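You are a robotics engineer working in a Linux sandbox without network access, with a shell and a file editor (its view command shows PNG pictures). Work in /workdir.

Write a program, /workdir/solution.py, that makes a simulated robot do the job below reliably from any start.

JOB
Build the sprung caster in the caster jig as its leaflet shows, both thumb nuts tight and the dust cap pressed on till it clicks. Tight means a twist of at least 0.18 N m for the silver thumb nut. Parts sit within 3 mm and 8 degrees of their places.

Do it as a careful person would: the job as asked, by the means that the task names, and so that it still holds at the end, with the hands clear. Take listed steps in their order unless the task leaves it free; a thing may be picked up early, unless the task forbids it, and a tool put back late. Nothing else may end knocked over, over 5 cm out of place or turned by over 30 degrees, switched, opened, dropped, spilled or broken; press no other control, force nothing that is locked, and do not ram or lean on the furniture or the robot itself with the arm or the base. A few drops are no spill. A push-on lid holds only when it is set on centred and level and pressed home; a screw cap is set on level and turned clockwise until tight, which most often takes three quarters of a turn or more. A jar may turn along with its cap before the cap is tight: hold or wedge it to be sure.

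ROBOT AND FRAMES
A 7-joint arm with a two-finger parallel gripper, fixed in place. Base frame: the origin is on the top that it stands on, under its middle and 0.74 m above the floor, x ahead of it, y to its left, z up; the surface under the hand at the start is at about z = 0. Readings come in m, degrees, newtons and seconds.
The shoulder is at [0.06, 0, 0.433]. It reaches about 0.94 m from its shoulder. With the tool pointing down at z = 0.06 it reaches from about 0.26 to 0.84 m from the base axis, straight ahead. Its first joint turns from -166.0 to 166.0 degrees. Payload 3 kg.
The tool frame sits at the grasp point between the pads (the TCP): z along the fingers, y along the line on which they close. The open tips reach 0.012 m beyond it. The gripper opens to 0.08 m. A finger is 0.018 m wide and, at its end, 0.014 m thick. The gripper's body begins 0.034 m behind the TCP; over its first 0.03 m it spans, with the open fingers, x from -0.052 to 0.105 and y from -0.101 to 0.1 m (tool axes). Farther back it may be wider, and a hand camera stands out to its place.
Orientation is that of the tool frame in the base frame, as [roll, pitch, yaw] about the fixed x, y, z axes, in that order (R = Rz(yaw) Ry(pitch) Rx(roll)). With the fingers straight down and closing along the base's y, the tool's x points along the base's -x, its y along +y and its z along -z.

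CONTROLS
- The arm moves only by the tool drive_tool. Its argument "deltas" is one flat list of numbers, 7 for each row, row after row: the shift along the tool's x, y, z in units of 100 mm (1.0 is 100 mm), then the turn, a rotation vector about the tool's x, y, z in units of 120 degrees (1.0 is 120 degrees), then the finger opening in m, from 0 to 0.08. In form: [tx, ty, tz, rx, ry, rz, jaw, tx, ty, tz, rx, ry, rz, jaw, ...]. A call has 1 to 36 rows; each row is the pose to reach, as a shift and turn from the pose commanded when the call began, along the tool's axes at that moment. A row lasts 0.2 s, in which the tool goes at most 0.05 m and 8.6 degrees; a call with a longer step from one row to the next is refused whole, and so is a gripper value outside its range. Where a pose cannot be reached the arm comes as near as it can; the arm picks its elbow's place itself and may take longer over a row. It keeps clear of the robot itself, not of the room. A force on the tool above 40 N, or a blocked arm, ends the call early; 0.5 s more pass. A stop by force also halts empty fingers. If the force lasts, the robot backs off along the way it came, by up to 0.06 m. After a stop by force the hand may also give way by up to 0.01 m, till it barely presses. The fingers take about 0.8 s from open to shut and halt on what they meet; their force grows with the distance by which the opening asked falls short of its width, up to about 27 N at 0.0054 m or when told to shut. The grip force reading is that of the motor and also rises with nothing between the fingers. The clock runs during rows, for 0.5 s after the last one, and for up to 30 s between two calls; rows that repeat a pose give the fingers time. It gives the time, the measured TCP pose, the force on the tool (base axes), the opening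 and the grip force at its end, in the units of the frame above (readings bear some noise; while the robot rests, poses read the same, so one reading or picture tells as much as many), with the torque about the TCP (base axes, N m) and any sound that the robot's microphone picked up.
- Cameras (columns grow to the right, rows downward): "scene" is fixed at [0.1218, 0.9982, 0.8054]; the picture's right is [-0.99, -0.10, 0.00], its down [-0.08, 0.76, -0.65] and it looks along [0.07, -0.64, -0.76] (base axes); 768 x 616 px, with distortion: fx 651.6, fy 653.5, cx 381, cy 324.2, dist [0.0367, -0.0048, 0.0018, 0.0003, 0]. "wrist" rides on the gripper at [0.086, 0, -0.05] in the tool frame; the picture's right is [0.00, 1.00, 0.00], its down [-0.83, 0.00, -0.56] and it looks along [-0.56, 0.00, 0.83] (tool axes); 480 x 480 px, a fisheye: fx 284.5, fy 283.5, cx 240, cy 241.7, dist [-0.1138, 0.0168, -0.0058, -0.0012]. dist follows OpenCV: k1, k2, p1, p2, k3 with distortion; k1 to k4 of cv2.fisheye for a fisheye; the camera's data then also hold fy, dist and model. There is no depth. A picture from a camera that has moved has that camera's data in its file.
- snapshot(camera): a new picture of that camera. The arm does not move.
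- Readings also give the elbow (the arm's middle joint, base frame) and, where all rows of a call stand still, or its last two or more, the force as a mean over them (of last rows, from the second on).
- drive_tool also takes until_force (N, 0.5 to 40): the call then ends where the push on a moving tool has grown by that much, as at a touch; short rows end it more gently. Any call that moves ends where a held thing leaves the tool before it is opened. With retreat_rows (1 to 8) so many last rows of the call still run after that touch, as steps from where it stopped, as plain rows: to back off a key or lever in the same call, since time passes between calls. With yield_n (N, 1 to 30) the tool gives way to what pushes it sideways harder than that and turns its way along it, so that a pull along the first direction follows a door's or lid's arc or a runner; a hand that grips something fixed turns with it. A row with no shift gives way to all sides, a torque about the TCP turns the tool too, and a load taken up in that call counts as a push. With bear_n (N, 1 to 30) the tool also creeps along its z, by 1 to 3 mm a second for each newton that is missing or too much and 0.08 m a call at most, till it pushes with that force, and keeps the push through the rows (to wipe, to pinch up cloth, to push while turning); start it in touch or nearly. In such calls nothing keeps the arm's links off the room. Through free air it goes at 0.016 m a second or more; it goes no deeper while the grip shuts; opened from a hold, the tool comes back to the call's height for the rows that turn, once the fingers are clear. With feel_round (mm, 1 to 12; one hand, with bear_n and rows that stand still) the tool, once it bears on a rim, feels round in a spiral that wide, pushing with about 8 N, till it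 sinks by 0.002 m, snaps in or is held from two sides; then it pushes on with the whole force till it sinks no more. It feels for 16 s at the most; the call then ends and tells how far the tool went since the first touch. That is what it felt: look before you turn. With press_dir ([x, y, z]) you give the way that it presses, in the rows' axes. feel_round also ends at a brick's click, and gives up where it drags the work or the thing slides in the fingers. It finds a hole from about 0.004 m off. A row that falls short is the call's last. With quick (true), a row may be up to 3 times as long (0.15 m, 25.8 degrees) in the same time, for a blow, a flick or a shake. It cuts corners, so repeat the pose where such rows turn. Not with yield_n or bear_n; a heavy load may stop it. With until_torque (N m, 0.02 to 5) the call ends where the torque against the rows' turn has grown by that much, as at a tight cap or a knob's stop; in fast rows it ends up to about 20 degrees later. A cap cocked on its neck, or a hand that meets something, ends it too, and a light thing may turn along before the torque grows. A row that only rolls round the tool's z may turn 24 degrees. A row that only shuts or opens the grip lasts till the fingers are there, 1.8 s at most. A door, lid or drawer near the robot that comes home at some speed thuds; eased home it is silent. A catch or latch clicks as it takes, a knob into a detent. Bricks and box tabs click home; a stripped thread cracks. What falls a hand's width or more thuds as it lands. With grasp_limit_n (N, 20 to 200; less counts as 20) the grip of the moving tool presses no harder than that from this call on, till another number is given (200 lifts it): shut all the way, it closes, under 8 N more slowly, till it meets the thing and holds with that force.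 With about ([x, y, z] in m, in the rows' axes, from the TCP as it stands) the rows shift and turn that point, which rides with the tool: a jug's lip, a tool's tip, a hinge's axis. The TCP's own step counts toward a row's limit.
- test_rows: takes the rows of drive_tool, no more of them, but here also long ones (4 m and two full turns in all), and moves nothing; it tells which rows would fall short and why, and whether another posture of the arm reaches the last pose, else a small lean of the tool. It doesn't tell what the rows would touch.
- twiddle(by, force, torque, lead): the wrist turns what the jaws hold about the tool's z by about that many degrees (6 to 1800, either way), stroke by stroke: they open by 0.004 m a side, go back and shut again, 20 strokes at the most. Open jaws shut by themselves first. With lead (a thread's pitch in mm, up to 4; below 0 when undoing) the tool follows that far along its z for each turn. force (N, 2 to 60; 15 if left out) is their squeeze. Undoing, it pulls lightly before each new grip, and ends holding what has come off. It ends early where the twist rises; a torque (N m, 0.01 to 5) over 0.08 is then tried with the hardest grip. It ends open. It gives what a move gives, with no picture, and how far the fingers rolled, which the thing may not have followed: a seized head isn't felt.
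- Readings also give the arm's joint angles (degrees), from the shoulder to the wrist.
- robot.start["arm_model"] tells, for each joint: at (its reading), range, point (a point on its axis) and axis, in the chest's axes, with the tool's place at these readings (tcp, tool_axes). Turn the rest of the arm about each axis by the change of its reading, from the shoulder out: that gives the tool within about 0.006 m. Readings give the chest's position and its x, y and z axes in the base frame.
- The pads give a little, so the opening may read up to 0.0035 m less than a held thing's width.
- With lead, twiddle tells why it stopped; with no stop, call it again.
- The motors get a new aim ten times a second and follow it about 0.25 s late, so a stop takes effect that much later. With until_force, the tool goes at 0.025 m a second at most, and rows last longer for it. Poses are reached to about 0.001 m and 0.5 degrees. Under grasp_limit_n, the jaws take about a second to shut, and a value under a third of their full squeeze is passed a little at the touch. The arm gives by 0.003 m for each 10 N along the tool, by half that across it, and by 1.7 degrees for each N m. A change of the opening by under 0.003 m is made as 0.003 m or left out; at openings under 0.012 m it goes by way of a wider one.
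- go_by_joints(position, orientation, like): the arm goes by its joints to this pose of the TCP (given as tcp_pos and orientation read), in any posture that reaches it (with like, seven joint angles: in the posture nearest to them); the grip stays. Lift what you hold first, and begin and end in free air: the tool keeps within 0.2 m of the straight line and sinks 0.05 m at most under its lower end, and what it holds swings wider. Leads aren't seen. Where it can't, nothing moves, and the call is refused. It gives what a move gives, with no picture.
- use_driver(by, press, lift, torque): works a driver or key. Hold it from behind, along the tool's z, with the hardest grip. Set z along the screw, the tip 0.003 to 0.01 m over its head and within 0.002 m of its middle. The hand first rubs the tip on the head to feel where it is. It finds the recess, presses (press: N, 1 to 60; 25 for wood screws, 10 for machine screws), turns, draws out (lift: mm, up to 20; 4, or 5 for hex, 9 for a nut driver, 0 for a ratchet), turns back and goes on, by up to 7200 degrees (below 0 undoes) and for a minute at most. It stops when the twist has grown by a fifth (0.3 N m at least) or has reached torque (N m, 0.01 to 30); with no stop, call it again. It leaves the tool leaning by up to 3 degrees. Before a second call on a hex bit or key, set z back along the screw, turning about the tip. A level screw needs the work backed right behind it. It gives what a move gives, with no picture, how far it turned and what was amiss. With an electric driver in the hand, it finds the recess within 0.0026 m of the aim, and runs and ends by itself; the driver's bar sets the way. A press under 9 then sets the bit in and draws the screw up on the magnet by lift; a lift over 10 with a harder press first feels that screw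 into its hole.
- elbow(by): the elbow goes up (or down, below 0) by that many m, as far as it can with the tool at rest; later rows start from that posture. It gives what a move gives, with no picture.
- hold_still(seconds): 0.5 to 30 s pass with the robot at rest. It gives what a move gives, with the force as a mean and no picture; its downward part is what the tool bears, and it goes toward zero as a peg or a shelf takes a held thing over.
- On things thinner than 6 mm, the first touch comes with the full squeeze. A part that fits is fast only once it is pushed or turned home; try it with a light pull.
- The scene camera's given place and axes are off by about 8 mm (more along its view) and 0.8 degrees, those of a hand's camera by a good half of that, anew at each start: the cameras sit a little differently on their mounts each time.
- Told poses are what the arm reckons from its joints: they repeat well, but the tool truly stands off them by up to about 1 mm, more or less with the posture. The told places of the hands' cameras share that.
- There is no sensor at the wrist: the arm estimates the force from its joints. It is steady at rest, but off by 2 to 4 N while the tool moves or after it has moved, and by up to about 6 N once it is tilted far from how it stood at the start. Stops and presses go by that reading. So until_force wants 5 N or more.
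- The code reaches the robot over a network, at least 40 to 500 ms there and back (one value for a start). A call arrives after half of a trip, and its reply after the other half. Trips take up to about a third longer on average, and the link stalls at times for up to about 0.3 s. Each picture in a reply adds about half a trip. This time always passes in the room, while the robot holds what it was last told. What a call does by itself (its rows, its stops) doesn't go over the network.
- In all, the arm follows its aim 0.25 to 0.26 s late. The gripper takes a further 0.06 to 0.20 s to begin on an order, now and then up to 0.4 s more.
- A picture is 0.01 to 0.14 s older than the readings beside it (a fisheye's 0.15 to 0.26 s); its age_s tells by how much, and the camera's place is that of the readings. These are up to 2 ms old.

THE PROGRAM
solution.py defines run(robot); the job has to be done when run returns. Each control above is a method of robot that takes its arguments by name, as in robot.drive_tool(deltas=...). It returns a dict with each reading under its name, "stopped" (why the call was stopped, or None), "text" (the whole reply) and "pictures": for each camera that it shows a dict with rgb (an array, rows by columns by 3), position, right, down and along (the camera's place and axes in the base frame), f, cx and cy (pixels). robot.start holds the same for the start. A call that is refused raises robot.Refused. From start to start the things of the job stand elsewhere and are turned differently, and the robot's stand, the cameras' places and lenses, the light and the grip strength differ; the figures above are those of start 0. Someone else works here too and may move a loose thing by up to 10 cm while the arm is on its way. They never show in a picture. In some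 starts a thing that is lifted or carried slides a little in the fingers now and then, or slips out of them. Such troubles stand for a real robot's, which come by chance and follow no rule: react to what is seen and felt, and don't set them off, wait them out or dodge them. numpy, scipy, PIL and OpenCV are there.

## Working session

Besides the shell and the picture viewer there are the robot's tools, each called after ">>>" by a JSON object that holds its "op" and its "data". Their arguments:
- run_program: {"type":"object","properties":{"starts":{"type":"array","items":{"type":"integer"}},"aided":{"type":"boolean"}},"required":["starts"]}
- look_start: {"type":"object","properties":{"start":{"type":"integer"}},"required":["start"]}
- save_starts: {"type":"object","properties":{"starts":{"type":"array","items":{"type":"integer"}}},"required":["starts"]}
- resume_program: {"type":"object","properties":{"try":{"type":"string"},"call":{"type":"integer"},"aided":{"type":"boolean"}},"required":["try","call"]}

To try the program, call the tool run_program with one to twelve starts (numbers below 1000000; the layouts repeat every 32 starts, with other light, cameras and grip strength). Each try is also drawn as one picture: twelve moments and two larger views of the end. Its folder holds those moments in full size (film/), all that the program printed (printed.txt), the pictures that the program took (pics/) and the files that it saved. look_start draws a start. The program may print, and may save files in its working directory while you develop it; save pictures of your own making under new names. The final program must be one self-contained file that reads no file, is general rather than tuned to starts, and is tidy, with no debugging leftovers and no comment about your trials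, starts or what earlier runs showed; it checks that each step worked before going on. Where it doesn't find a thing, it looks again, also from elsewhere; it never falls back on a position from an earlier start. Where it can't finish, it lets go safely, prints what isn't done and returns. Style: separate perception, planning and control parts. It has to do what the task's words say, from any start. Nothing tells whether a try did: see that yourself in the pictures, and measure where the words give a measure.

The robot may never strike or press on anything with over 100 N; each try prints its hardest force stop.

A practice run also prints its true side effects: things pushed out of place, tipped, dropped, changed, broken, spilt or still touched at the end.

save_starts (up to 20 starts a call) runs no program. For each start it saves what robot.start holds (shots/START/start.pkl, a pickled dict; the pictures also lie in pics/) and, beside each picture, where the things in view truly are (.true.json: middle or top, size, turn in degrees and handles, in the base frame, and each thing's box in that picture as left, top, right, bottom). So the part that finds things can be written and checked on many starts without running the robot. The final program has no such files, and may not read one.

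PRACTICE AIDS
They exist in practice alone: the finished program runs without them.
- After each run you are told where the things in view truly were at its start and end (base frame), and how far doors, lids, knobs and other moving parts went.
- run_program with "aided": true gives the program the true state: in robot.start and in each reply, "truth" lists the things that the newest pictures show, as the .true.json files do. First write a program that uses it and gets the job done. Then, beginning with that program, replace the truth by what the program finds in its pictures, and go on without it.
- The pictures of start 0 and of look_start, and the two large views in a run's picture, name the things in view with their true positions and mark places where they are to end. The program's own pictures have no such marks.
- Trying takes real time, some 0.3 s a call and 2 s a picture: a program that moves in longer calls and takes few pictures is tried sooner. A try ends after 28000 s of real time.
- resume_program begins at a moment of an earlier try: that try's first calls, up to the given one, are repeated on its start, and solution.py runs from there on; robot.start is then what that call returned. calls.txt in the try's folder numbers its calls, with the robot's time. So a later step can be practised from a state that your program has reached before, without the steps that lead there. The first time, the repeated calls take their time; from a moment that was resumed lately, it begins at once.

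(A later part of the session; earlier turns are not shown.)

```bash
cd /workdir; cat src/20_view.py src/25_hand_view.py src/30_plan_view.py
```

```text
# =============================================================================
# Perception: pictures and the fitting of shapes to their edges
# =============================================================================

class View:
    """One picture with its lens and the pose of its camera."""

    def __init__(self, picture, correction=np.eye(4)):
        u, _, vt = np.linalg.svd(np.column_stack([picture["right"], picture["down"], picture["along"]]))
        self.told = pose(picture["position"], u @ vt)
        self.pose = self.told @ correction
        self.focal = np.array([picture["f"], picture.get("fy", picture["f"])], float)
        self.centre = np.array([picture["cx"], picture["cy"]], float)
        self.dist = np.array(picture.get("dist", np.zeros(5)), float)
        self.fisheye = picture.get("model") == "fisheye"
        self.rgb = np.asarray(picture["rgb"])
        self.usable = np.zeros(self.rgb.shape[:2], np.uint8)
        self.usable[3:-3, 3:-3] = 1
        self.blockers = []
        self._slopes = self._edge_maps = None

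    @property
    def eye(self):
        return self.pose[:3, 3]

    def pixel_of(self, q):
        """Pixels of points given in the camera's frame."""
        if self.fisheye:
            radius = np.hypot(q[..., 0], q[..., 1]) + 1e-12
            angle = np.minimum(np.arctan2(radius, q[..., 2]), 1.35)
            bent = angle * np.polyval([*self.dist[3::-1], 1], angle ** 2)
            return q[..., :2] * (bent / radius)[..., None] * self.focal + self.centre
        depth = np.maximum(q[..., 2], 1e-3)
        x, y = np.clip(q[..., 0] / depth, -1.5, 1.5), np.clip(q[..., 1] / depth, -1.5, 1.5)
        k1, k2, p1, p2, k3 = self.dist
        r2 = x * x + y * y
        radial = 1 + r2 * (k1 + r2 * (k2 + r2 * k3))
        flat = [x * radial + 2 * p1 * x * y + p2 * (r2 + 2 * x * x), y * radial + p1 * (r2 + 2 * y * y) + 2 * p2 * x * y]
        return np.stack(flat, -1) * self.focal + self.centre

    def project(self, points):
        return self.pixel_of(apply(inverse(self.pose), points))

    def ray(self, pixels):
        flat = (np.asarray(pixels, float) - self.centre) / self.focal
        if self.fisheye:
            bent = np.hypot(flat[..., 0], flat[..., 1]) + 1e-12
            angle = bent
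            for _ in range(12):
                angle = np.minimum(bent / np.polyval([*self.dist[3::-1], 1], angle ** 2), 1.35)
            q = np.concatenate([flat * (np.sin(angle) / bent)[..., None], np.cos(angle)[..., None]], -1)
        else:
            flat = cv2.undistortPoints(flat.reshape(-1, 1, 2), np.eye(3), self.dist).reshape(flat.shape)
            q = unit(np.concatenate([flat, np.ones_like(flat[..., :1])], -1))
        return q @ self.pose[:3, :3].T

    def at_height(self, pixels, z):
        ray = self.ray(pixels)
        return self.eye + ray * ((z - self.eye[2]) / np.minimum(ray[..., 2], -1e-3))[..., None]

    def shows(self, pixels):
        return sample(self.usable, pixels, cv2.INTER_NEAREST) > 0

    def sees(self, points):
        """Which points lie in the picture with none of the blockers in front of them."""
        seen = self.shows(self.project(points))
        for shape, where in self.blockers:
            seen[seen] = ~shape.hides(apply(inverse(where), points[seen]), apply(inverse(where), self.eye))
        return seen

    def silhouette(self, shape, where, first_body=0):
        mask = np.zeros_like(self.usable)
        for _, corners in shape.bodies[first_body:]:
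            pixels = np.round(self.project(apply(where, corners)) * 16).astype(np.int32)
            cv2.fillConvexPoly(mask, cv2.convexHull(pixels), 1, shift=4)
        return mask

    def slopes(self):
        """Colour gradients, along the columns and along the rows."""
        if self._slopes is None:
            toned = np.sqrt(self.rgb.astype(np.float32) / max(float(np.percentile(self.rgb, 90)), 40.0) + 0.02)
            red, green, blue = cv2.split(toned)
            channels = [cv2.GaussianBlur((red + green + blue) / 3, (0, 0), 0.6),
                        cv2.GaussianBlur(red - blue, (0, 0), 0.8) * 0.8,
                        cv2.GaussianBlur(green - (red + blue) / 2, (0, 0), 0.8) * 0.8]
            colour = cv2.merge(channels)
            self._slopes = cv2.Scharr(colour, -1, 1, 0) / 32, cv2.Scharr(colour, -1, 0, 1) / 32
        return self._slopes

    def edge_maps(self):
        """For eight directions, how near each pixel is to a clear edge that faces that way."""
        if self._edge_maps is None:
            across, down = self.slopes()
            strength = np.array([np.linalg.norm(across * np.cos(a) + down * np.sin(a), axis=2) for a in np.arange(8) * np.pi / 8])
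            aligned = (strength / (strength.max(0) + 1e-6)) ** 4 * np.clip((strength - 0.008) / 0.04, 0, 1)
            self._edge_maps = np.array([cv2.GaussianBlur(cv2.dilate(m, np.ones((2, 2))), (0, 0), 1.0) for m in aligned])
        return self._edge_maps


def sample(image, pixels, mode=cv2.INTER_LINEAR):
    """The image's values at an array of (column, row) places; zero outside."""
    pixels = np.asarray(pixels, np.float32)
    count = pixels.size // 2
    padded = np.zeros((count // 1024 + 1, 1024, 2), np.float32)
    padded.reshape(-1, 2)[:count] = pixels.reshape(-1, 2)
    values = cv2.remap(image, padded, None, mode)
    return values.reshape(-1, *image.shape[2:])[:count].reshape(*pixels.shape[:-1], *image.shape[2:])


def edges_in_view(shape, view, in_camera):
    """The shape's edge pieces that the picture should show: index, pixel, normal and weight."""
    index, weight = shape.visible(inverse(in_camera)[:3, 3])
    points = apply(in_camera, shape.points[index])
    half = shape.spans[index] @ in_camera[:3, :3].T / 2
    pixel = view.pixel_of(points)
    along = view.pixel_of(points + half) - view.pixel_of(points - half)
    keep = view.sees(apply(view.pose, points))
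    weight = weight * np.minimum(np.linalg.norm(along, axis=1), 6.0) / 3.0
    return index[keep], pixel[keep], unit(along[keep, ::-1] * [1, -1]), weight[keep]


def edge_strength(view, pixel, normal):
    """How sharply the colour changes along the normal at these pixels."""
    across, down = view.slopes()
    slope = sample(across, pixel) * normal[..., :1] + sample(down, pixel) * normal[..., 1:]
    return np.linalg.norm(slope, axis=-1)


def nearest_edges(view, pixel, normal, reach):
    """For each pixel the offset along its normal to the likeliest edge, and how clear that edge is."""
    step = 0.5
    offsets = np.arange(-reach - step, reach + 1.5 * step, step)
    line = pixel[:, None] + offsets[:, None] * normal[:, None]
    side = normal[:, None, ::-1] * [1, -1]
    strength = sum(edge_strength(view, line + k * side, normal[:, None]) for k in (-1, 0, 1)) / 3
    left, middle, right = strength[:, :-2], strength[:, 1:-1], strength[:, 2:]
    merit = np.sqrt(middle) * np.exp(-0.7 * (offsets[1:-1] / reach) ** 2) * (middle >= left) * (middle > right)
    best = np.arange(len(pixel)), merit.argmax(1)
    bend = np.minimum(left[best] - 2 * middle[best] + right[best], -1e-9)
    offset = offsets[1:-1][best[1]] + step * np.clip((left[best] - right[best]) / (2 * bend), -1, 1)
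    return offset, np.clip((middle[best] - 0.008) / 0.025, 0, 1) * (merit[best] > 0)


def solve_edges(shape, views, in_camera, spread, reaches):
    """Find the parameters for which in_camera(parameters, view) lays the shape on the pictures' edges.

    The spread tells how far each parameter may stray from zero. Returns the parameters and
    the share of the expected edges that the pictures bear out.
    """
    spread = np.asarray(spread, float)
    values, support = np.zeros(len(spread)), 0.0
    for reach in reaches:
        rows, offsets, weights, expected = [], [], [], 1e-9
        for view in views:
            index, pixel, normal, weight = edges_in_view(shape, view, in_camera(values, view))
            if len(index) == 0:
                continue
            offset, clarity = nearest_edges(view, pixel, normal, reach)
            moved = [view.pixel_of(apply(in_camera(values + 1e-5 * e, view), shape.points[index]))
                     for e in np.eye(len(values))]
            rows.append(np.column_stack([((m - pixel) * normal).sum(1) / 1e-5 for m in moved]))
            offsets.append(offset)
            weights.append(weight * clarity)
            expected += weight.sum()
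        if not rows:
            break
        rows, offsets, weights = np.vstack(rows), np.concatenate(offsets), np.concatenate(weights)
        change, scale = np.zeros(len(values)), max(0.25 * reach, 0.45)
        for _ in range(5):
            trust = weights / (1 + ((offsets - rows @ change) / scale) ** 2)
            change = np.linalg.solve(rows.T @ (rows * trust[:, None]) + np.diag(spread ** -2.0),
                                     rows.T @ (trust * offsets) - values / spread ** 2)
        values = values + change
        support = float(weights @ np.exp(-0.5 * ((offsets - rows @ change) / 0.7) ** 2) / expected)
    return values, support


def fit(shape, views, guess, spread, reaches=(6, 4, 3, 2, 2), axes=np.eye(4)):
    """Refine a pose. The spread is x, y, z in mm, then turns about x, y, z in degrees, all in the given axes."""
    pivot = pose(apply(guess, shape.middle), axes[:3, :3])
    from_pivot = inverse(pivot) @ guess
    spread = np.maximum(np.append(np.array(spread[:3]) * MM, np.radians(spread[3:])), 1e-6)
    values, support = solve_edges(shape, views, lambda v, view: inverse(view.pose) @ pivot @ nudge(v) @ from_pivot, spread, reaches)
    return pivot @ nudge(values) @ from_pivot, support


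def hand_view(picture, tool, opening, correction):
    """A picture of the hand's camera, with the lens's black rim and the gripper marked as not the bench."""
    view = View(picture, correction)
    rows, columns = np.indices(view.usable.shape)
    pixels = np.stack([columns, rows], -1)[::4, ::4]
    sight = view.ray(pixels)
    in_tool = sight @ tool[:3, :3]
    eye = apply(inverse(tool), view.eye)
    on_body = (eye[2] + 0.032) * -in_tool[..., 0] + (eye[0] - 0.023) * in_tool[..., 2] < 0
    lit = sight @ view.pose[:3, 2] > np.cos(np.radians(57))
    view.usable &= cv2.resize((lit & ~on_body).astype(np.uint8), view.usable.shape[::-1], interpolation=cv2.INTER_NEAREST)
    view.blockers.append((block_shape(finger_blocks(opening - 0.001)), tool))
    view.tool = tool
    return view


def calibrate(views, guess):
    """How the hand's camera truly sits on its mount, and the jig's exact pose, from several views of the jig."""
    def jig_at(values):
        return shift(*(guess[:3, 3] * [1, 1, 0] + values[6:9])) @ turn("z", heading(guess[:3, 0]) + np.degrees(values[9]))

    def in_camera(values, view):
        return inverse(view.told @ nudge(values[:6])) @ jig_at(values)

    spread = np.array([0.006] * 3 + [0.015] * 3 + [0.03, 0.03, 0.00015, 0.05])
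    marks = np.vstack([corners[:1] for _, corners in SHAPES["jig"].bodies])
    sightings = [view.project(apply(find_jig(view, guess, 0.04, 10)[0], marks)) for view in views]

    def misses(values):
        pixels = [view.pixel_of(apply(in_camera(values, view), marks)) for view in views]
        return np.append(np.subtract(pixels, sightings), values / spread)

    rough = least_squares(misses, np.zeros(10), x_scale=spread, loss="soft_l1").x
    fine, support = solve_edges(SHAPES["jig"], views, lambda v, view: in_camera(rough + v, view), spread, (5, 4, 3, 2, 2, 2))
    return nudge((rough + fine)[:6]), jig_at(rough + fine), support


# =============================================================================
# Perception: the bench from above, and the jig on it
# =============================================================================

class Chart:
    """A square grid laid on the bench, for pictures redrawn as if from straight above."""

    def __init__(self, centre, half_size, cell):
        self.cell = cell
        self.corner = np.asarray(centre)[:2] - half_size
        steps = np.arange(int(round(2 * half_size / cell)) + 1) * cell
        self.places = np.stack(np.meshgrid(steps, steps), -1) + self.corner

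    def points(self, z):
        return np.dstack([self.places, np.broadcast_to(z, self.places.shape[:2])])

    def draw(self, view, z):
        """The view redrawn for things at height z, and where it shows the bench."""
        pixels = view.project(self.points(z))
        return sample(view.rgb, pixels).astype(np.float32), view.shows(pixels)

    def merge(self, views, images, z):
        """The mean of one image for each view; a view counts the more, the steeper it looks down."""
        points, total, count = self.points(z), 0.0, 0.05
        for view, image in zip(views, images):
            weight = view.sees(points) * np.clip(unit(view.eye - points)[..., 2] - 0.55, 0, 1)
            total, count = total + weight * sample(image.astype(np.float32), view.project(points)), count + weight
        return (total / count).astype(np.float32)

    def place(self, index):
        return self.corner + np.asarray(index, float) * self.cell


def jig_template(facing, lean, cell):
    """How bright the jig looks from above, when things that stand on it seem to lean that far per unit of height."""
    half = int(0.1 / cell)
    image, mask = np.zeros((2, 2 * half + 1, 2 * half + 1), np.float32)

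    def paint(target, points, value):
        points = apply(turn("z", facing), points)
        flat = points[:, :2] + lean * (points[:, 2:] - JIG_TOP * MM)
        cv2.fillConvexPoly(target, cv2.convexHull(np.round((flat / cell + half) * 16).astype(np.int32)), value, shift=4)

    plate, *fittings = (corners for _, corners in SHAPES["jig"].bodies)
    paint(mask, plate[plate[:, 2] > 0], 1.0)
    for corners in fittings:
        paint(image, corners, 1.0)
    return cv2.GaussianBlur(image, (0, 0), 1.0), mask


def find_jig(view, guess, half_size, swing):
    """The jig's pose in one picture and the support for it, sought that far and that many degrees from a guess."""
    chart = Chart(guess[:3, 3], half_size + 0.1, 0.003)
    rgb, shown = chart.draw(view, JIG_TOP * MM)
    grey = cv2.GaussianBlur(rgb.min(2), (0, 0), 0.8)
    detail = np.log(grey + 15) - np.log(cv2.medianBlur(grey.astype(np.uint8), 15) + 15.0).astype(np.float32)
    detail = np.clip(detail, 0, 0.9) * cv2.erode(shown.astype(np.uint8), np.ones((9, 9)))
    sight = guess[:3, 3] - view.eye
    candidates = []
    for facing in heading(guess[:3, 0]) + np.arange(-swing, swing + 1, 5):
        image, mask = jig_template(facing, sight[:2] / -sight[2], chart.cell)
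        pattern = (image - (image * mask).sum() / mask.sum()) * mask
        energy = cv2.matchTemplate(detail ** 2, mask, cv2.TM_CCORR)
        match = cv2.matchTemplate(detail, pattern, cv2.TM_CCORR) / np.sqrt(energy + 3) / np.linalg.norm(pattern)
        _, score, _, spot = cv2.minMaxLoc(match)
        candidates.append((score, facing, *chart.place(np.array(spot) + len(image) // 2)))
    fits = [fit(SHAPES["jig"], [view], shift(x, y) @ turn("z", facing), (10, 10, 6, 1, 1, 5))
            for _, facing, x, y in sorted(candidates, reverse=True)[:4]]
    return max(fits, key=lambda found: found[1])
```

```bash
cd /workdir; cat src/40_bench.py src/42_finding.py src/45_seats.py
```

```text
# =============================================================================
# What is known about the bench
# =============================================================================

class Thing:
    """A thing on the bench. It is "steady" when it is known to rest squarely, on the floor or in its holder."""

    def __init__(self, kind, where, steady=True):
        self.kind, self.pose, self.steady = kind, where, steady
        self.shape = SHAPES[kind]
        self.seat = None

    @property
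    def middle(self):
        return apply(self.pose, self.shape.middle)


class Bench:
    """The jig, the furniture round it and the things found so far."""

    def __init__(self, jig):
        self.jig = jig
        self.things = []
        self.colour = None

    def loose(self, kind):
        return [t for t in self.things if t.kind == kind and t.seat is None]

    def fitted(self):
        return [t for t in self.things if t.seat is not None]

    def open_seats(self):
        return [seat for seat in SEATS if all(t.seat is not seat for t in self.things)]

    def pose_of(self, name):
        """The pose of the jig or of the part in the named seat; while that seat is empty, the pose that it will have."""
        if name == "jig":
            return self.jig
        seat = next(seat for seat in SEATS if seat.name == name)
        return next((t.pose for t in self.things if t.seat is seat), self.home(seat)[0])

    def home(self, seat):
        """The pose of a part in this seat, and the direction from which it comes in."""
        host = self.pose_of(seat.host)
        return host @ seat.place, host[:3, :3] @ seat.way

    def boards(self):
        return [t for t in self.things if t.kind in KIT]

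    def leaflet_poses(self):
        """Where the leaflet stands or, while it hasn't been seen, the foremost places where it might."""
        guesses = [self.jig @ shift(x, 0.3) @ turn("z", a) for x in (-0.03, 0.12) for a in (-12, 12)]
        return [t.pose for t in self.loose("leaflet")] or guesses

    def floor(self, places):
        """The height of the bench, a board or the jig under these places."""
        places = np.asarray(places, float)
        height = np.zeros(places.shape[:-1])
        for shape, where in [(b.shape, b.pose) for b in self.boards()] + [(SHAPES["jig"], self.jig)]:
            size = shape.bodies[0][1].max(0)
            local = (places[..., :2] - where[:2, 3]) @ where[:2, :2]
            height = np.where((np.abs(local) <= size[:2]).all(-1), size[2], height)
        return height

    def within(self, area, points):
        x, y, _ = np.moveaxis(apply(inverse(self.jig), points), -1, 0)
        return (area[0] < x) & (x < area[1]) & (area[2] < y) & (y < area[3])

    def spots(self, area, spacing=0.025):
        """Points on the floor all over an area of the jig's frame (x0, x1, y0, y1), but for those under furniture."""
        x0, x1, y0, y1 = area
        grid = np.stack(np.meshgrid(np.arange(x0, x1, spacing), np.arange(max(y0, BENCH_FRONT), y1, spacing), [0]), -1)
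        points = apply(self.jig, grid.reshape(-1, 3))
        points[:, 2] = self.floor(points) + 0.005
        for shape, where in self.blockers():
            local = apply(inverse(where), points)
            points = points[~shape.hides(local, 100 * UP, -0.005)]
        return points

    def area_round(self, point, half_size):
        x, y, _ = apply(inverse(self.jig), point)
        return x - half_size, x + half_size, y - half_size, y + half_size

    def neighbours(self, point):
        """The shapes and poses of the things near the point, but for those that enclose it."""
        near = [(t.shape, t.pose) for t in self.things if t.kind != "leaflet"] + [(SHAPES["jig"], self.jig)]
        near = [(shape, where) for shape, where in near if distance(apply(where, shape.middle), point) < shape.radius + 0.1]
        return [(shape, where) for shape, where in near if not shape.contains(apply(inverse(where), point))]

    def scenery(self):
        """The shape and pose of all that is known, and whether parts may lie on top of it."""
        things = [(t.shape, t.pose, t.kind in KIT) for t in self.things]
        return things + [(SHAPES["jig"], self.jig, True), (FIXTURE_SHAPE, self.jig, False), (STAND_SHAPE, np.eye(4), False)]

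    def blockers(self):
        """Large things that may stand in the way of a look."""
        leaflets = [(t.shape, t.pose) for t in self.loose("leaflet")]
        return [(FIXTURE_SHAPE, self.jig), (STAND_SHAPE, np.eye(4))] + leaflets


FIXTURE_SHAPE, STAND_SHAPE = block_shape(FIXTURES), block_shape(STAND)


# =============================================================================
# Perception: finding the boards, the leaflet and the parts
# =============================================================================

# A hue is (log red / green, log blue / green), reckoned from that of the bare bench.
HUES = {"bench": (0, 0), "grey": (0.14, -0.11), "wood": (0.29, -0.37), "red": (0.65, -0.15),
        "yellow": (0.33, -0.75), "green": (-0.35, -0.4)}
COLOUR_OF = {"studded leg": "red", "plain leg": "red", "wheel": "yellow", "spacer": "yellow", "bumper": "green"}
WORK_AREA = (-0.46, 0.46, -0.25, 0.28)


def bench_colour(bench, views):
    points = bench.spots(WORK_AREA)
    return np.median(np.vstack([sample(view.rgb, view.project(points[view.sees(points)])) for view in views]), 0)


@lru_cache(16)
def tones(bench, view):
    """For each pixel two numbers for the hue and one for the brightness, and the index of the nearest of the hues."""
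    log = np.log((cv2.GaussianBlur(view.rgb.astype(np.float32), (0, 0), 1.0) + 6) / (bench.colour + 6)).astype(np.float32)
    tone = np.dstack([log[..., 0] - log[..., 1], log[..., 2] - log[..., 1], log.mean(2)])
    return tone, np.argmin([((tone[..., :2] - hue) ** 2).sum(2) for hue in HUES.values()], 0)


def coloured(bench, view, colour):
    return tones(bench, view)[1] == list(HUES).index(colour)


def find_rectangle(bench, views, masks, height, size, area, sides=(1, 1, 1, 1)):
    """The pose of a rectangle that the masks fill, and that they do not overstep at its chosen sides."""
    chart = Chart(bench.jig[:3, 3], 0.65, 0.005)
    image, allowed = chart.merge(views, [mask - 0.5 for mask in masks], height), bench.within(area, chart.points(0))
    window, half, found = Chart((0, 0), np.hypot(*size) / 2 + 0.02, chart.cell), np.array(size) / 2, []
    for facing in heading(bench.jig[:3, 0]) + np.arange(-90, 90, 3):
        x, y, _ = np.moveaxis(apply(turn("z", -facing), window.points(0)), -1, 0)
        beyond = np.array([-x - half[0], x - half[0], -y - half[1], y - half[1]])
        inside, rim = beyond.max(0) < 0, (beyond.max(0) < 0.02) & (np.array(sides)[beyond.argmax(0)] > 0)
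        template = inside / inside.sum() - (rim & ~inside) / (rim & ~inside).sum()
        _, score, _, spot = cv2.minMaxLoc(cv2.filter2D(image, -1, template), allowed.astype(np.uint8))
        found.append((score, shift(*chart.place(spot)) @ turn("z", facing)))
    return max(found, key=lambda f: f[0])[1]


def find_leaflet(bench, views):
    """The leaflet's pose, from its lower edge."""
    pale = [tones(bench, view)[0][..., 2] > 0.12 for view in views]
    pale = [mask & coloured(bench, view, "grey") for mask, view in zip(pale, views)]
    strip = find_rectangle(bench, views, pale, 0.002, (0.42, 0.03), (-0.15, 0.25, 0.15, 0.36), (1, 1, 1, 0))
    return fit(SHAPES["leaflet"], views, strip @ shift(y=0.0965 - 0.015), (15, 10, 0, 0, 0, 3), (12, 8, 6, 4, 3))


def find_board(bench, views, kind):
    """A kitting board's pose and the support for it."""
    loaded = Shape().add(SHAPES[kind], np.eye(4))
    for part, place in KIT[kind]:
        loaded.add(SHAPES[part], place)
    wood = [coloured(bench, view, "wood") for view in views]
    for other in bench.boards():
        if other.kind != kind:
            wood = [mask > view.silhouette(other.shape, other.pose) for mask, view in zip(wood, views)]
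    rough = find_rectangle(bench, views, wood, 0.01, np.ptp(SHAPES[kind].points, axis=0)[:2], (-0.42, 0.42, -0.25, 0.25))
    rough, _ = fit(SHAPES[kind], views, rough, (8, 8, 0, 0, 0, 3), (8, 6, 4))
    return max((fit(loaded, views, rough @ turn("z", a), (3, 3, 0, 0, 0, 1), (3, 2)) for a in (0, 180)), key=lambda f: f[1])


@lru_cache(None)
def resting_ups(kind):
    """The directions, in its own axes, that can point up while a part that is not round lies on a flat floor."""
    hull = ConvexHull(SHAPES[kind].corners())
    centre, ups = np.array(BALANCE_POINT[kind]) * MM, []
    for plane in hull.equations[np.argsort(-hull.equations[:, :3] @ centre - hull.equations[:, 3])]:
        foot = centre - plane[:3] * (plane[:3] @ centre + plane[3])
        on_face = (hull.equations[:, :3] @ foot + hull.equations[:, 3]).max() < 1e-5
        if on_face and all(angle_between(-plane[:3], up) > 30 for up in ups):
            ups.append(-plane[:3])
    return ups


@lru_cache(None)
def attitudes(kind):
    """Turns that cover the ways in which the part may lie, also propped on the edge of something."""
    if kind in ROUND:
        rings = [(0, 1), (25, 6), (48, 10), (70, 12), (90, 16), (110, 12), (132, 10), (155, 6), (180, 1)]
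        rings = rings[:5] if kind in END_FOR_END else rings
        return [turn("z", 360 * k / count) @ turn("y", tilt) for tilt, count in rings for k in range(count)]
    return [turn("z", facing) @ turn_onto(up, UP) for up in resting_ups(kind) for facing in range(0, 360, 10)]


def set_on_floor(bench, shape, attitude, place):
    """The pose with this attitude and its middle over the place, with its lowest point on the floor there."""
    lowest = apply(attitude, shape.points - shape.middle)[:, 2].min()
    return pose((*place[:2], bench.floor(place[:2]) - lowest), attitude[:3, :3]) @ pose(-shape.middle)


def signs_of(bench, view, kind):
    """Where the picture has this kind's colour or, if it has none to speak of, edges; known things are left out."""
    known = np.zeros_like(view.usable)
    for shape, where, is_floor in bench.scenery():
        known |= view.silhouette(shape, where, first_body=is_floor)
        if is_floor:
            index, pixel, _, _ = edges_in_view(shape, view, inverse(view.pose) @ where)
            ends = view.project(apply(where, shape.points[index, None] + shape.spans[index, None] * [[-0.5], [0.5]]))
            cv2.polylines(known, ends.round().astype(np.int32), False, 1)
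    signs = coloured(bench, view, COLOUR_OF[kind]) if kind in COLOUR_OF else np.clip(view.edge_maps().max(0) - 0.15, 0, 1)
    return signs * (cv2.dilate(known | (view.usable == 0), np.ones((7, 7))) == 0)


def likely_places(bench, views, kind, area):
    """Points at which a part of this kind may lie, the likeliest first."""
    x0, x1, y0, y1 = area
    chart = Chart(apply(bench.jig, [(x0 + x1) / 2, (y0 + y1) / 2, 0]), np.hypot(x1 - x0, y1 - y0) / 2, 0.004)
    heights = bench.floor(chart.places) + 0.01
    size = min(SHAPES[kind].radius, 0.03) / chart.cell
    merged = chart.merge(views, [signs_of(bench, view, kind) for view in views], heights)
    merged = cv2.GaussianBlur(merged * bench.within(area, chart.points(0)), (0, 0), size / 2)
    peaks = (merged == ndimage.maximum_filter(merged, int(2 * size) + 1)) & (merged > 0.08)
    return chart.points(heights)[peaks][np.argsort(-merged[peaks])]


def best_shift(shape, view, where, reach):
    """Slide the shape's outline over the picture. Returns the score and the pose, at the same height, of the best match."""
    _, pixel, normal, weight = edges_in_view(shape, view, inverse(view.pose) @ where)
    if len(pixel) < 8:
        return 0.0, where
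    maps, thin = view.edge_maps(), slice(None, None, len(pixel) // 120 + 1)
    direction = np.round(np.arctan2(normal[thin, 1], normal[thin, 0]) / (np.pi / 8)).astype(int) % 8
    steps = np.arange(-reach, reach + 1, 1 + reach // 9)
    column, row = (np.clip(np.round(pixel[thin, k, None]).astype(int) + steps, 0, maps.shape[2 - k] - 1) for k in (0, 1))
    score = np.tensordot(weight[thin], maps[direction[:, None, None], row[:, :, None], column[:, None, :]], 1) / weight[thin].sum()
    down, across = np.unravel_index(score.argmax(), score.shape)
    middle = apply(where, shape.middle)
    moved = view.at_height(view.project(middle) + (steps[across], steps[down]), middle[2])
    return float(score.max()), pose(moved - middle) @ where


def colour_share(bench, views, kind, where):
    """How much of the part's silhouette has the part's colour."""
    masks = [view.silhouette(SHAPES[kind], where) & view.usable for view in views]
    colours = [COLOUR_OF[kind]] if kind in COLOUR_OF else ["grey", "bench"]
    hits = [(coloured(bench, view, colour) & mask).sum() for view, mask in zip(views, masks) for colour in colours]
    return sum(hits) / (sum(mask.sum() for mask in masks) + 1)


def lying_flat(bench, kind, where):
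    """The nearest pose in which the part rests squarely on the floor, or None if it is far from any."""
    shape, up = SHAPES[kind], where[2, :3]
    ups = [apply(turn(np.cross(UP, up) + 1e-9, tilt), UP) for tilt in RESTING_TILTS[kind]] if kind in ROUND else resting_ups(kind)
    nearest = min(ups, key=lambda other: angle_between(up, other))
    flat = set_on_floor(bench, shape, where @ turn_onto(nearest, up), apply(where, shape.middle))
    level = np.ptp(bench.floor(apply(flat, shape.points)[apply(flat, shape.points)[:, 2].argsort()[:12]])) == 0
    close = angle_between(up, nearest) < 12 and distance(apply(flat, shape.middle), apply(where, shape.middle)) < 0.005
    return flat if level and close else None


class Sighting:
    """A pose in which the pictures show a part, how well they bear it out, and whether it rests squarely."""

    def __init__(self, bench, views, kind, guess):
        shape = SHAPES[kind]
        self.pose, self.support = fit(shape, views, guess, (6, 6, 4, 10, 10, 10), (6, 5, 4, 3, 2, 2))
        flat = lying_flat(bench, kind, self.pose)
        self.flat = False
        if flat is not None:
            flat, support = fit(shape, views, flat, (4, 4, 0, 0, 0, 8), (4, 3, 2, 2))
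            if support > self.support - 0.08:
                self.pose, self.support, self.flat = flat, support, True
        self.middle = apply(self.pose, shape.middle)
        self.merit = (self.support + 0.08 * self.flat) * min(1.0, colour_share(bench, views, kind, self.pose) / 0.4)


def shows_well(view, point):
    return view.sees(point[None])[0] and angle_between(view.eye - point, UP) < 50


def match_attitudes(bench, view, kind, place):
    """The poses about that place whose outlines suit one picture best."""
    shape = SHAPES[kind]
    reach = int(np.clip(0.7 * shape.radius * view.focal[0] / distance(view.eye, place), 5, 30))
    matches = [best_shift(shape, view, set_on_floor(bench, shape, attitude, place), reach) for attitude in attitudes(kind)]
    matches = sorted(matches, key=lambda match: -match[0])[:3]
    if kind not in ROUND:
        tilts = [turn((np.cos(a), np.sin(a), 0), 7 * k) for k in (1, 2, 3) for a in np.arange(6 * k) * np.pi / 3 / k]
        middle = apply(matches[0][1], shape.middle)
        tilted = [best_shift(shape, view, turned_about(middle, tilt, matches[0][1]), reach // 2) for tilt in tilts]
        matches = matches[:2] + sorted(tilted, key=lambda match: -match[0])[:2]
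    return [where for score, where in matches if score > 0.15]


def examine(bench, views, kind, place):
    """The best sighting of a part of this kind about that place, or None."""
    views = sorted((view for view in views if shows_well(view, place)), key=lambda view: distance(view.eye, place))[:3]
    guesses = [where for view in views[:2] for where in match_attitudes(bench, view, kind, place)]
    return max((Sighting(bench, views, kind, where) for where in guesses), key=lambda s: s.merit, default=None)


# =============================================================================
# The leaflet: which part goes where, in which order
# =============================================================================

class Seat:
    """A part's place on the thing that takes it.

    The part comes in against the direction "way" (in the host's axes), first meets its stud "lead" mm
    before it is home, and may be let go up to "drop" mm short, to slide down by itself.
    """

    def __init__(self, name, kind, host, place, lead, drop=0.0, way=UP):
        self.name, self.kind, self.host, self.way = name, kind, host, np.array(way, float)
        self.place = pose(np.array(place) * MM) @ (np.eye(4) if self.way[2] else ALONG_X)
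        self.lead, self.drop = lead * MM, drop * MM


SEATS = [
    Seat("studded leg", "studded leg", "jig", (-31.0, -1.4, JIG_TOP), 9),
    Seat("lower spacer", "spacer", "studded leg", (*AXLE, 10), 57, 40),
    Seat("lower bearing", "bearing", "studded leg", (*AXLE, 17.5), 49, 35),
    Seat("crush tube", "tube", "studded leg", (*AXLE, 26), 42, 25),
    Seat("wheel", "wheel", "studded leg", (*AXLE, 26), 52),
    Seat("upper bearing", "bearing", "studded leg", (*AXLE, 34.5), 32, 18),
    Seat("upper spacer", "spacer", "studded leg", (*AXLE, 42), 25, 12),
    Seat("crown", "crown", "studded leg", (*PIVOT, 6), 57),
    Seat("bumper", "bumper", "studded leg", (*PIN, 25.3), 45.5, 15),
    Seat("plain leg", "plain leg", "studded leg", (*AXLE, 46), 17),
    Seat("axle nut", "nut", "studded leg", (*AXLE, 60), 11),
    Seat("pivot nut", "nut", "studded leg", (*PIVOT, 60), 11),
    Seat("barrel", "barrel", "crown", (61, 0, STEM_HEIGHT), 46, way=(1, 0, 0)),
    Seat("dust cap", "cap", "crown", (88, 0, STEM_HEIGHT), 10, way=(1, 0, 0)),
]
```

```bash
cd /workdir; cat src/50_kinematics.py src/55_clearance.py src/60_routes.py
```

```text
# =============================================================================
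# Planning: the arm's kinematics
# =============================================================================

class Kinematics:
    """The arm's chain, from the model that the robot gives at the start."""

    def __init__(self, start):
        model = start["arm_model"]
        chest = pose(start["chest position"], np.array(start["chest axes"], float).T)
        self.at = np.radians(model["at"])
        self.low, self.high = np.radians(model["range"]).T
        self.points = apply(chest, model["point"])
        self.axes = unit(np.array(model["axis"]) @ chest[:3, :3].T)
        self.tool = measured_pose(start)
        self.shoulder = self.points[1]

    def chain(self, joints):
        """The tool's pose and each joint's point and axis."""
        moved, points, axes = np.eye(4), np.zeros((7, 3)), np.zeros((7, 3))
        for k in range(7):
            points[k], axes[k] = moved[:3, :3] @ self.points[k] + moved[:3, 3], moved[:3, :3] @ self.axes[k]
            rotation = cv2.Rodrigues(self.axes[k] * (joints[k] - self.at[k]))[0]
            moved = moved @ pose(self.points[k] - rotation @ self.points[k], rotation)
        return moved @ self.tool, points, axes

    def follow(self, target, joints, steps=30):
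        """Joint angles near the given ones that reach the target with room to spare, or None."""
        joints, room = np.array(joints), np.radians([5, 5, 5, 3, 5, 4, 10])
        low, high = self.low + room, self.high - room
        low[3] = np.radians(38)
        for step in range(steps):
            tool, points, axes = self.chain(joints)
            error = np.append(target[:3, 3] - tool[:3, 3], 0.3 * cv2.Rodrigues(target[:3, :3] @ tool[:3, :3].T)[0])
            if step and np.linalg.norm(error) < 0.001:
                return joints
            jacobian = np.vstack([np.cross(axes, tool[:3, 3] - points).T, 0.3 * axes.T])
            error *= min(1.0, 0.12 / (np.linalg.norm(error) + 1e-9))
            wish = -joints * [0, 0, 0.15, 0, 0.05, 0, 0] * (step < 6)
            free = np.ones(7)
            for _ in range(2):
                part = jacobian * free
                change = wish * free + part.T @ np.linalg.solve(part @ part.T + 2e-4 * np.eye(6), error - part @ wish)
                stuck = ((joints <= low) & (change < 0)) | ((joints >= high) & (change > 0))
                if not stuck.any():
                    break
                free[stuck] = 0
            joints = np.clip(joints + change, low, high)
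        return None

    def bearing(self, position):
        return heading(np.asarray(position) - self.shoulder)

    def twist(self, tool):
        """How far the hand is turned about its own z from facing away from the shoulder."""
        upright = turn_onto(tool[:3, 2], -UP) @ tool
        return (heading(-upright[:3, 0]) - self.bearing(tool[:3, 3]) + 125) % 360 - 125

    def solve(self, target):
        """Joint angles for the target in the plain elbow-up posture, or None."""
        seed = np.radians([self.bearing(target[:3, 3]), 30, 0, 125, 0, 25, -self.twist(target)])
        return self.follow(target, np.clip(seed, self.low, self.high), 40)


def measured_pose(reading):
    return pose(reading["tcp_pos"], Rotation.from_euler("xyz", reading["orientation"], degrees=True).as_matrix())


def hand_pose(position, facing, pitch=0.0):
    """Fingers down, the camera looking along the heading; a pitch above 0 lifts the camera's side."""
    return pose(position) @ turn("z", facing) @ turn("y", pitch) @ pose(axes=np.diag([-1.0, 1.0, -1.0]))


# =============================================================================
# Planning: keeping clear of things
# =============================================================================

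FIXTURE_POINTS = np.vstack([block_surface(b, 12) for b in FIXTURES] + [block_surface(b, 35) for b in WALLS])
STAND_POINTS = np.vstack([block_surface(b, 12) for b in STAND])
LEAFLET_POINTS = apply(shift(y=-0.0965) @ turn("x", LEAFLET_LEAN), block_surface((-210, 210, 0, 310, -1, 0), 14))


def box_of(block, where=np.eye(4)):
    """A block as the pose of its middle and its half sizes."""
    limits = np.reshape(block, (3, 2)) * MM
    return where @ pose(limits.mean(1)), (limits[:, 1] - limits[:, 0]) / 2


@lru_cache(64)
def hand_boxes(opening=None):
    """The hand's body and camera, and its fingers if an opening is given."""
    fingers = [] if opening is None else finger_blocks(opening)
    return [box_of(b) for b in HAND_BODY + fingers] + [box_of(*CAMERA_HOUSING)]


def gaps_to(boxes, points):
    """How far each point is from the nearest box; below zero inside one."""
    nearest = np.full(len(points), np.inf)
    for middle, half in boxes:
        outside = np.abs((points - middle[:3, 3]) @ middle[:3, :3]) - half
        nearest = np.minimum(nearest, np.linalg.norm(np.maximum(outside, 0), axis=1) + np.minimum(outside.max(1), 0))
    return nearest


class Obstacles:
    """Everything that the hand must keep off, as points with the gap that each of them needs."""

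    FURNITURE_GAP, LOOSE_GAP, FITTED_GAP, FLOOR_GAP = 0.008, 0.003, 0.0015, 0.0018
    CORNERS = np.array([(x, y, z) for x in (-1, 1) for y in (-1, 1) for z in (-1, 1)])

    def __init__(self, bench, without=()):
        self.bench = bench
        groups = [(apply(bench.jig, FIXTURE_POINTS), self.FURNITURE_GAP), (STAND_POINTS, self.FURNITURE_GAP),
                  (apply(bench.jig, SHAPES["jig"].points), self.FITTED_GAP)]
        groups += [(apply(where, LEAFLET_POINTS), 0.015) for where in bench.leaflet_poses()]
        for thing in bench.things:
            if thing.kind != "leaflet" and thing not in without:
                gap = self.FITTED_GAP if thing.seat is not None or thing.kind in KIT else self.LOOSE_GAP
                groups.append((apply(thing.pose, thing.shape.points), gap))
        self.points = np.vstack([points for points, _ in groups])
        self.gaps = np.concatenate([np.full(len(points), gap) for points, gap in groups])

    def _above_floor(self, tool, boxes):
        corners = apply(tool, np.vstack([apply(middle, self.CORNERS * half) for middle, half in boxes]))
        return (corners[:, 2] - self.bench.floor(corners)).min() - self.FLOOR_GAP

    def floor_room(self, tool, opening):
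        return self._above_floor(tool, hand_boxes(opening))

    def room(self, tool, opening, load=None):
        """By how much the hand (and a load, given as points in the tool's frame) is farther off than it must be."""
        boxes = hand_boxes(opening)
        if load is not None:
            boxes = boxes + [(pose((load.min(0) + load.max(0)) / 2), np.ptp(load, axis=0) / 2)]
        local = apply(inverse(tool), self.points)
        near = (np.abs(local - (0.03, 0, -0.1)) < (0.13, 0.14, 0.21)).all(1)
        return float((gaps_to(boxes, local[near]) - self.gaps[near]).min(initial=self._above_floor(tool, boxes)))

    def arm_is_clear(self, kinematics, joints):
        """Whether the wrist and the forearm keep off the furniture."""
        _, points, _ = kinematics.chain(joints)
        tall = self.points[self.points[:, 2] > 0.05]
        spine = [points[5] + share * (points[3] - points[5]) for share in (0, 0.15, 0.3)]
        return all(p[2] > 0.085 and np.linalg.norm(tall - p, axis=1).min() > 0.085 for p in spine)


# =============================================================================
# Planning: routes and places to look from
# =============================================================================

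ROW_TIME, ROW_TURN = 0.2, 8.0
CAMERA_PLACE, CAMERA_TILT = np.array([0.086, 0.0, -0.05]), 34.2


def line(start, end, speed):
    """The rows of a straight move."""
    turning = np.linalg.norm(rotation_vector(inverse(start) @ end)) / ROW_TURN
    count = int(np.ceil(max(distance(start[:3, 3], end[:3, 3]) / (speed * ROW_TIME), turning, 1) - 1e-6))
    return [between(start, end, (k + 1) / count) for k in range(count)]


def looking_at(point, facing, pitch, slant, range_):
    """The tool's pose from which the camera sees the point that far off, slant degrees from straight down."""
    hand = hand_pose((0, 0, 0), facing, pitch)
    sight = apply(turn("z", facing) @ turn("y", -slant), -UP)
    return pose(np.asarray(point) - range_ * sight - apply(hand, CAMERA_PLACE)) @ hand


def in_sight(bench, tool, points, farthest):
    """Which of the points the hand's camera would show well: from above, not too far off and with nothing in front."""
    camera = tool @ pose(CAMERA_PLACE) @ turn("y", -CAMERA_TILT)
    sight = apply(inverse(camera), points)
    length = np.linalg.norm(sight, axis=1)
    seen = (sight[:, 2] > 0.72 * length) & (sight[:, 0] > -0.22 * length) & (length < farthest)
    seen &= camera[2, 3] - points[:, 2] > 0.75 * length
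    for shape, where in bench.blockers():
        seen[seen] = ~shape.hides(apply(inverse(where), points[seen]), apply(inverse(where), camera[:3, 3]))
    return seen


class Router:
    """Finds ways for the hand that the arm can follow and that touch nothing."""

    def __init__(self, kinematics):
        self.kinematics = kinematics

    def _polar(self, tool):
        """Radius, bearing, height, twist and lean: in these terms a straight line swings round the shoulder."""
        kin = self.kinematics
        bearing, twist = kin.bearing(tool[:3, 3]), kin.twist(tool)
        lean = rotation_vector(inverse(hand_pose((0, 0, 0), bearing + twist)) @ pose(axes=tool[:3, :3]))
        return np.array([distance(tool[:2, 3], kin.shoulder[:2]), bearing, tool[2, 3], twist, *lean])

    def _cartesian(self, polar):
        radius, bearing, height, twist, *lean = polar
        spot = self.kinematics.shoulder * [1, 1, 0] + apply(turn("z", bearing), [radius, 0, height])
        return hand_pose(spot, bearing + twist) @ nudge([0, 0, 0, *np.radians(lean)])

    def _swing(self, a, b, speed):
        count = 1
        while True:
            path = [self._cartesian(a + (b - a) * k / count) for k in range(count + 1)]
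            steps = [inverse(p) @ q for p, q in zip(path, path[1:])]
            excess = max(max(np.linalg.norm(s[:3, 3]) / (speed * ROW_TIME), np.linalg.norm(rotation_vector(s)) / ROW_TURN)
                         for s in steps)
            if excess <= 1:
                return path[1:]
            count = int(np.ceil(count * excess))

    def reaches(self, obstacles, tool):
        joints = self.kinematics.solve(tool)
        return joints is not None and obstacles.arm_is_clear(self.kinematics, joints)

    def _passable(self, obstacles, start, path, opening, load):
        """Room to spare is asked for everywhere but close to the two ends."""
        ends = [(p[:3, 3], obstacles.room(p, opening, load)) for p in (start, path[-1])]
        joints = self.kinematics.solve(start)
        for before, tool in zip([start] + path, path):
            for probe in (between(before, tool, 0.5), tool):
                needed = min([0.012] + [min(room, 0.012) - 0.002 + 0.1 * distance(probe[:3, 3], end) for end, room in ends])
                if obstacles.room(probe, opening, load) < needed:
                    return False
            joints = self.kinematics.solve(tool) if joints is None else self.kinematics.follow(tool, joints)
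            if joints is None or not obstacles.arm_is_clear(self.kinematics, joints):
                return False
        return True

    def routes(self, obstacles, start, goal, opening, load=None, speed=0.2):
        """Clear ways from start to goal as rows, the most direct first."""
        a, b = self._polar(start), self._polar(goal)
        options = [[]]
        for height in (0.13, 0.17, 0.22, 0.28, 0.34):
            for near, far, upright in ((0.0, 1.0, 1), (0.33, 0.70, 1), (0.36, 0.62, 0)):
                vias = [np.array([np.clip(p[0], near, far), p[1], max(p[2], height), p[3], *p[4:] * upright]) for p in (a, b)]
                if not any(np.allclose(vias, other) for other in [[a, b]] + options[1:]):
                    options.append(vias)
        for vias in options:
            stops = [a] + vias + [b]
            legs = [self._swing(p, q, speed) for p, q in zip(stops, stops[1:]) if not np.allclose(p, q)]
            path = [tool for leg in legs for tool in leg][:-1] + [goal]
            if self._passable(obstacles, start, path, opening, load):
                yield path

    def viewpoints(self, obstacles, point, facing, range_, slant=10.0, opening=0.08):
        """Tool poses that give a clear sight of the point, those nearest to the wished view first."""
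        wishes = [(abs(swing) / 60 + abs(pitch) / 25 + abs(more_slant) / 15 + farther / 0.04, swing, pitch, more_slant, farther)
                  for swing in range(-180, 180, 30) for pitch in (0, -15, 15, -30) for more_slant in (0, 15, 30)
                  for farther in (0, 0.04, 0.09)]
        blockers = obstacles.bench.blockers()
        surround = np.asarray(point) + np.vstack([np.column_stack([circle(0.02, count=6), np.zeros(6)]), [0, 0, 0]])
        for _, swing, pitch, more_slant, farther in sorted(wishes):
            if not -18 < CAMERA_TILT - pitch - slant - more_slant < 34:
                continue
            tool = looking_at(point, facing + swing, pitch, slant + more_slant, range_ + farther)
            eye = apply(tool, CAMERA_PLACE)
            hidden = sum(shape.hides(apply(inverse(where), surround), apply(inverse(where), eye)) for shape, where in blockers)
            if hidden[-1] or np.count_nonzero(hidden) > 2 or tool[2, 3] < 0.1:
                continue
            if obstacles.room(tool, opening) > 0.012 and self.reaches(obstacles, tool):
                yield tool

    def lookouts(self, obstacles, start, points, range_, opening):
        """Tool poses from which many of the points show, the most rewarding first, each with those that it shows."""
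        aims = points[np.unique(np.round(points[:, :2] / (0.25 * range_)), axis=0, return_index=True)[1]]
        options = []
        for aim in aims:
            for twist, pitch, slant in ((0, 10, 10), (0, -10, 30), (70, 10, 10), (-70, 10, 10), (110, 0, 25), (-100, 0, 25)):
                tool = looking_at(aim, self.kinematics.bearing(aim) + twist, pitch, slant, range_)
                seen = in_sight(obstacles.bench, tool, points, 1.3 * range_)
                effort = 1 + distance(start[:3, 3], tool[:3, 3]) + abs(twist - self.kinematics.twist(start)) / 400
                options.append((seen.sum() / effort, tool, seen))
        for gain, tool, seen in sorted(options, key=lambda option: -option[0]):
            if gain > 0 and obstacles.room(tool, opening) > 0.02 and self.reaches(obstacles, tool):
                yield tool, seen
```

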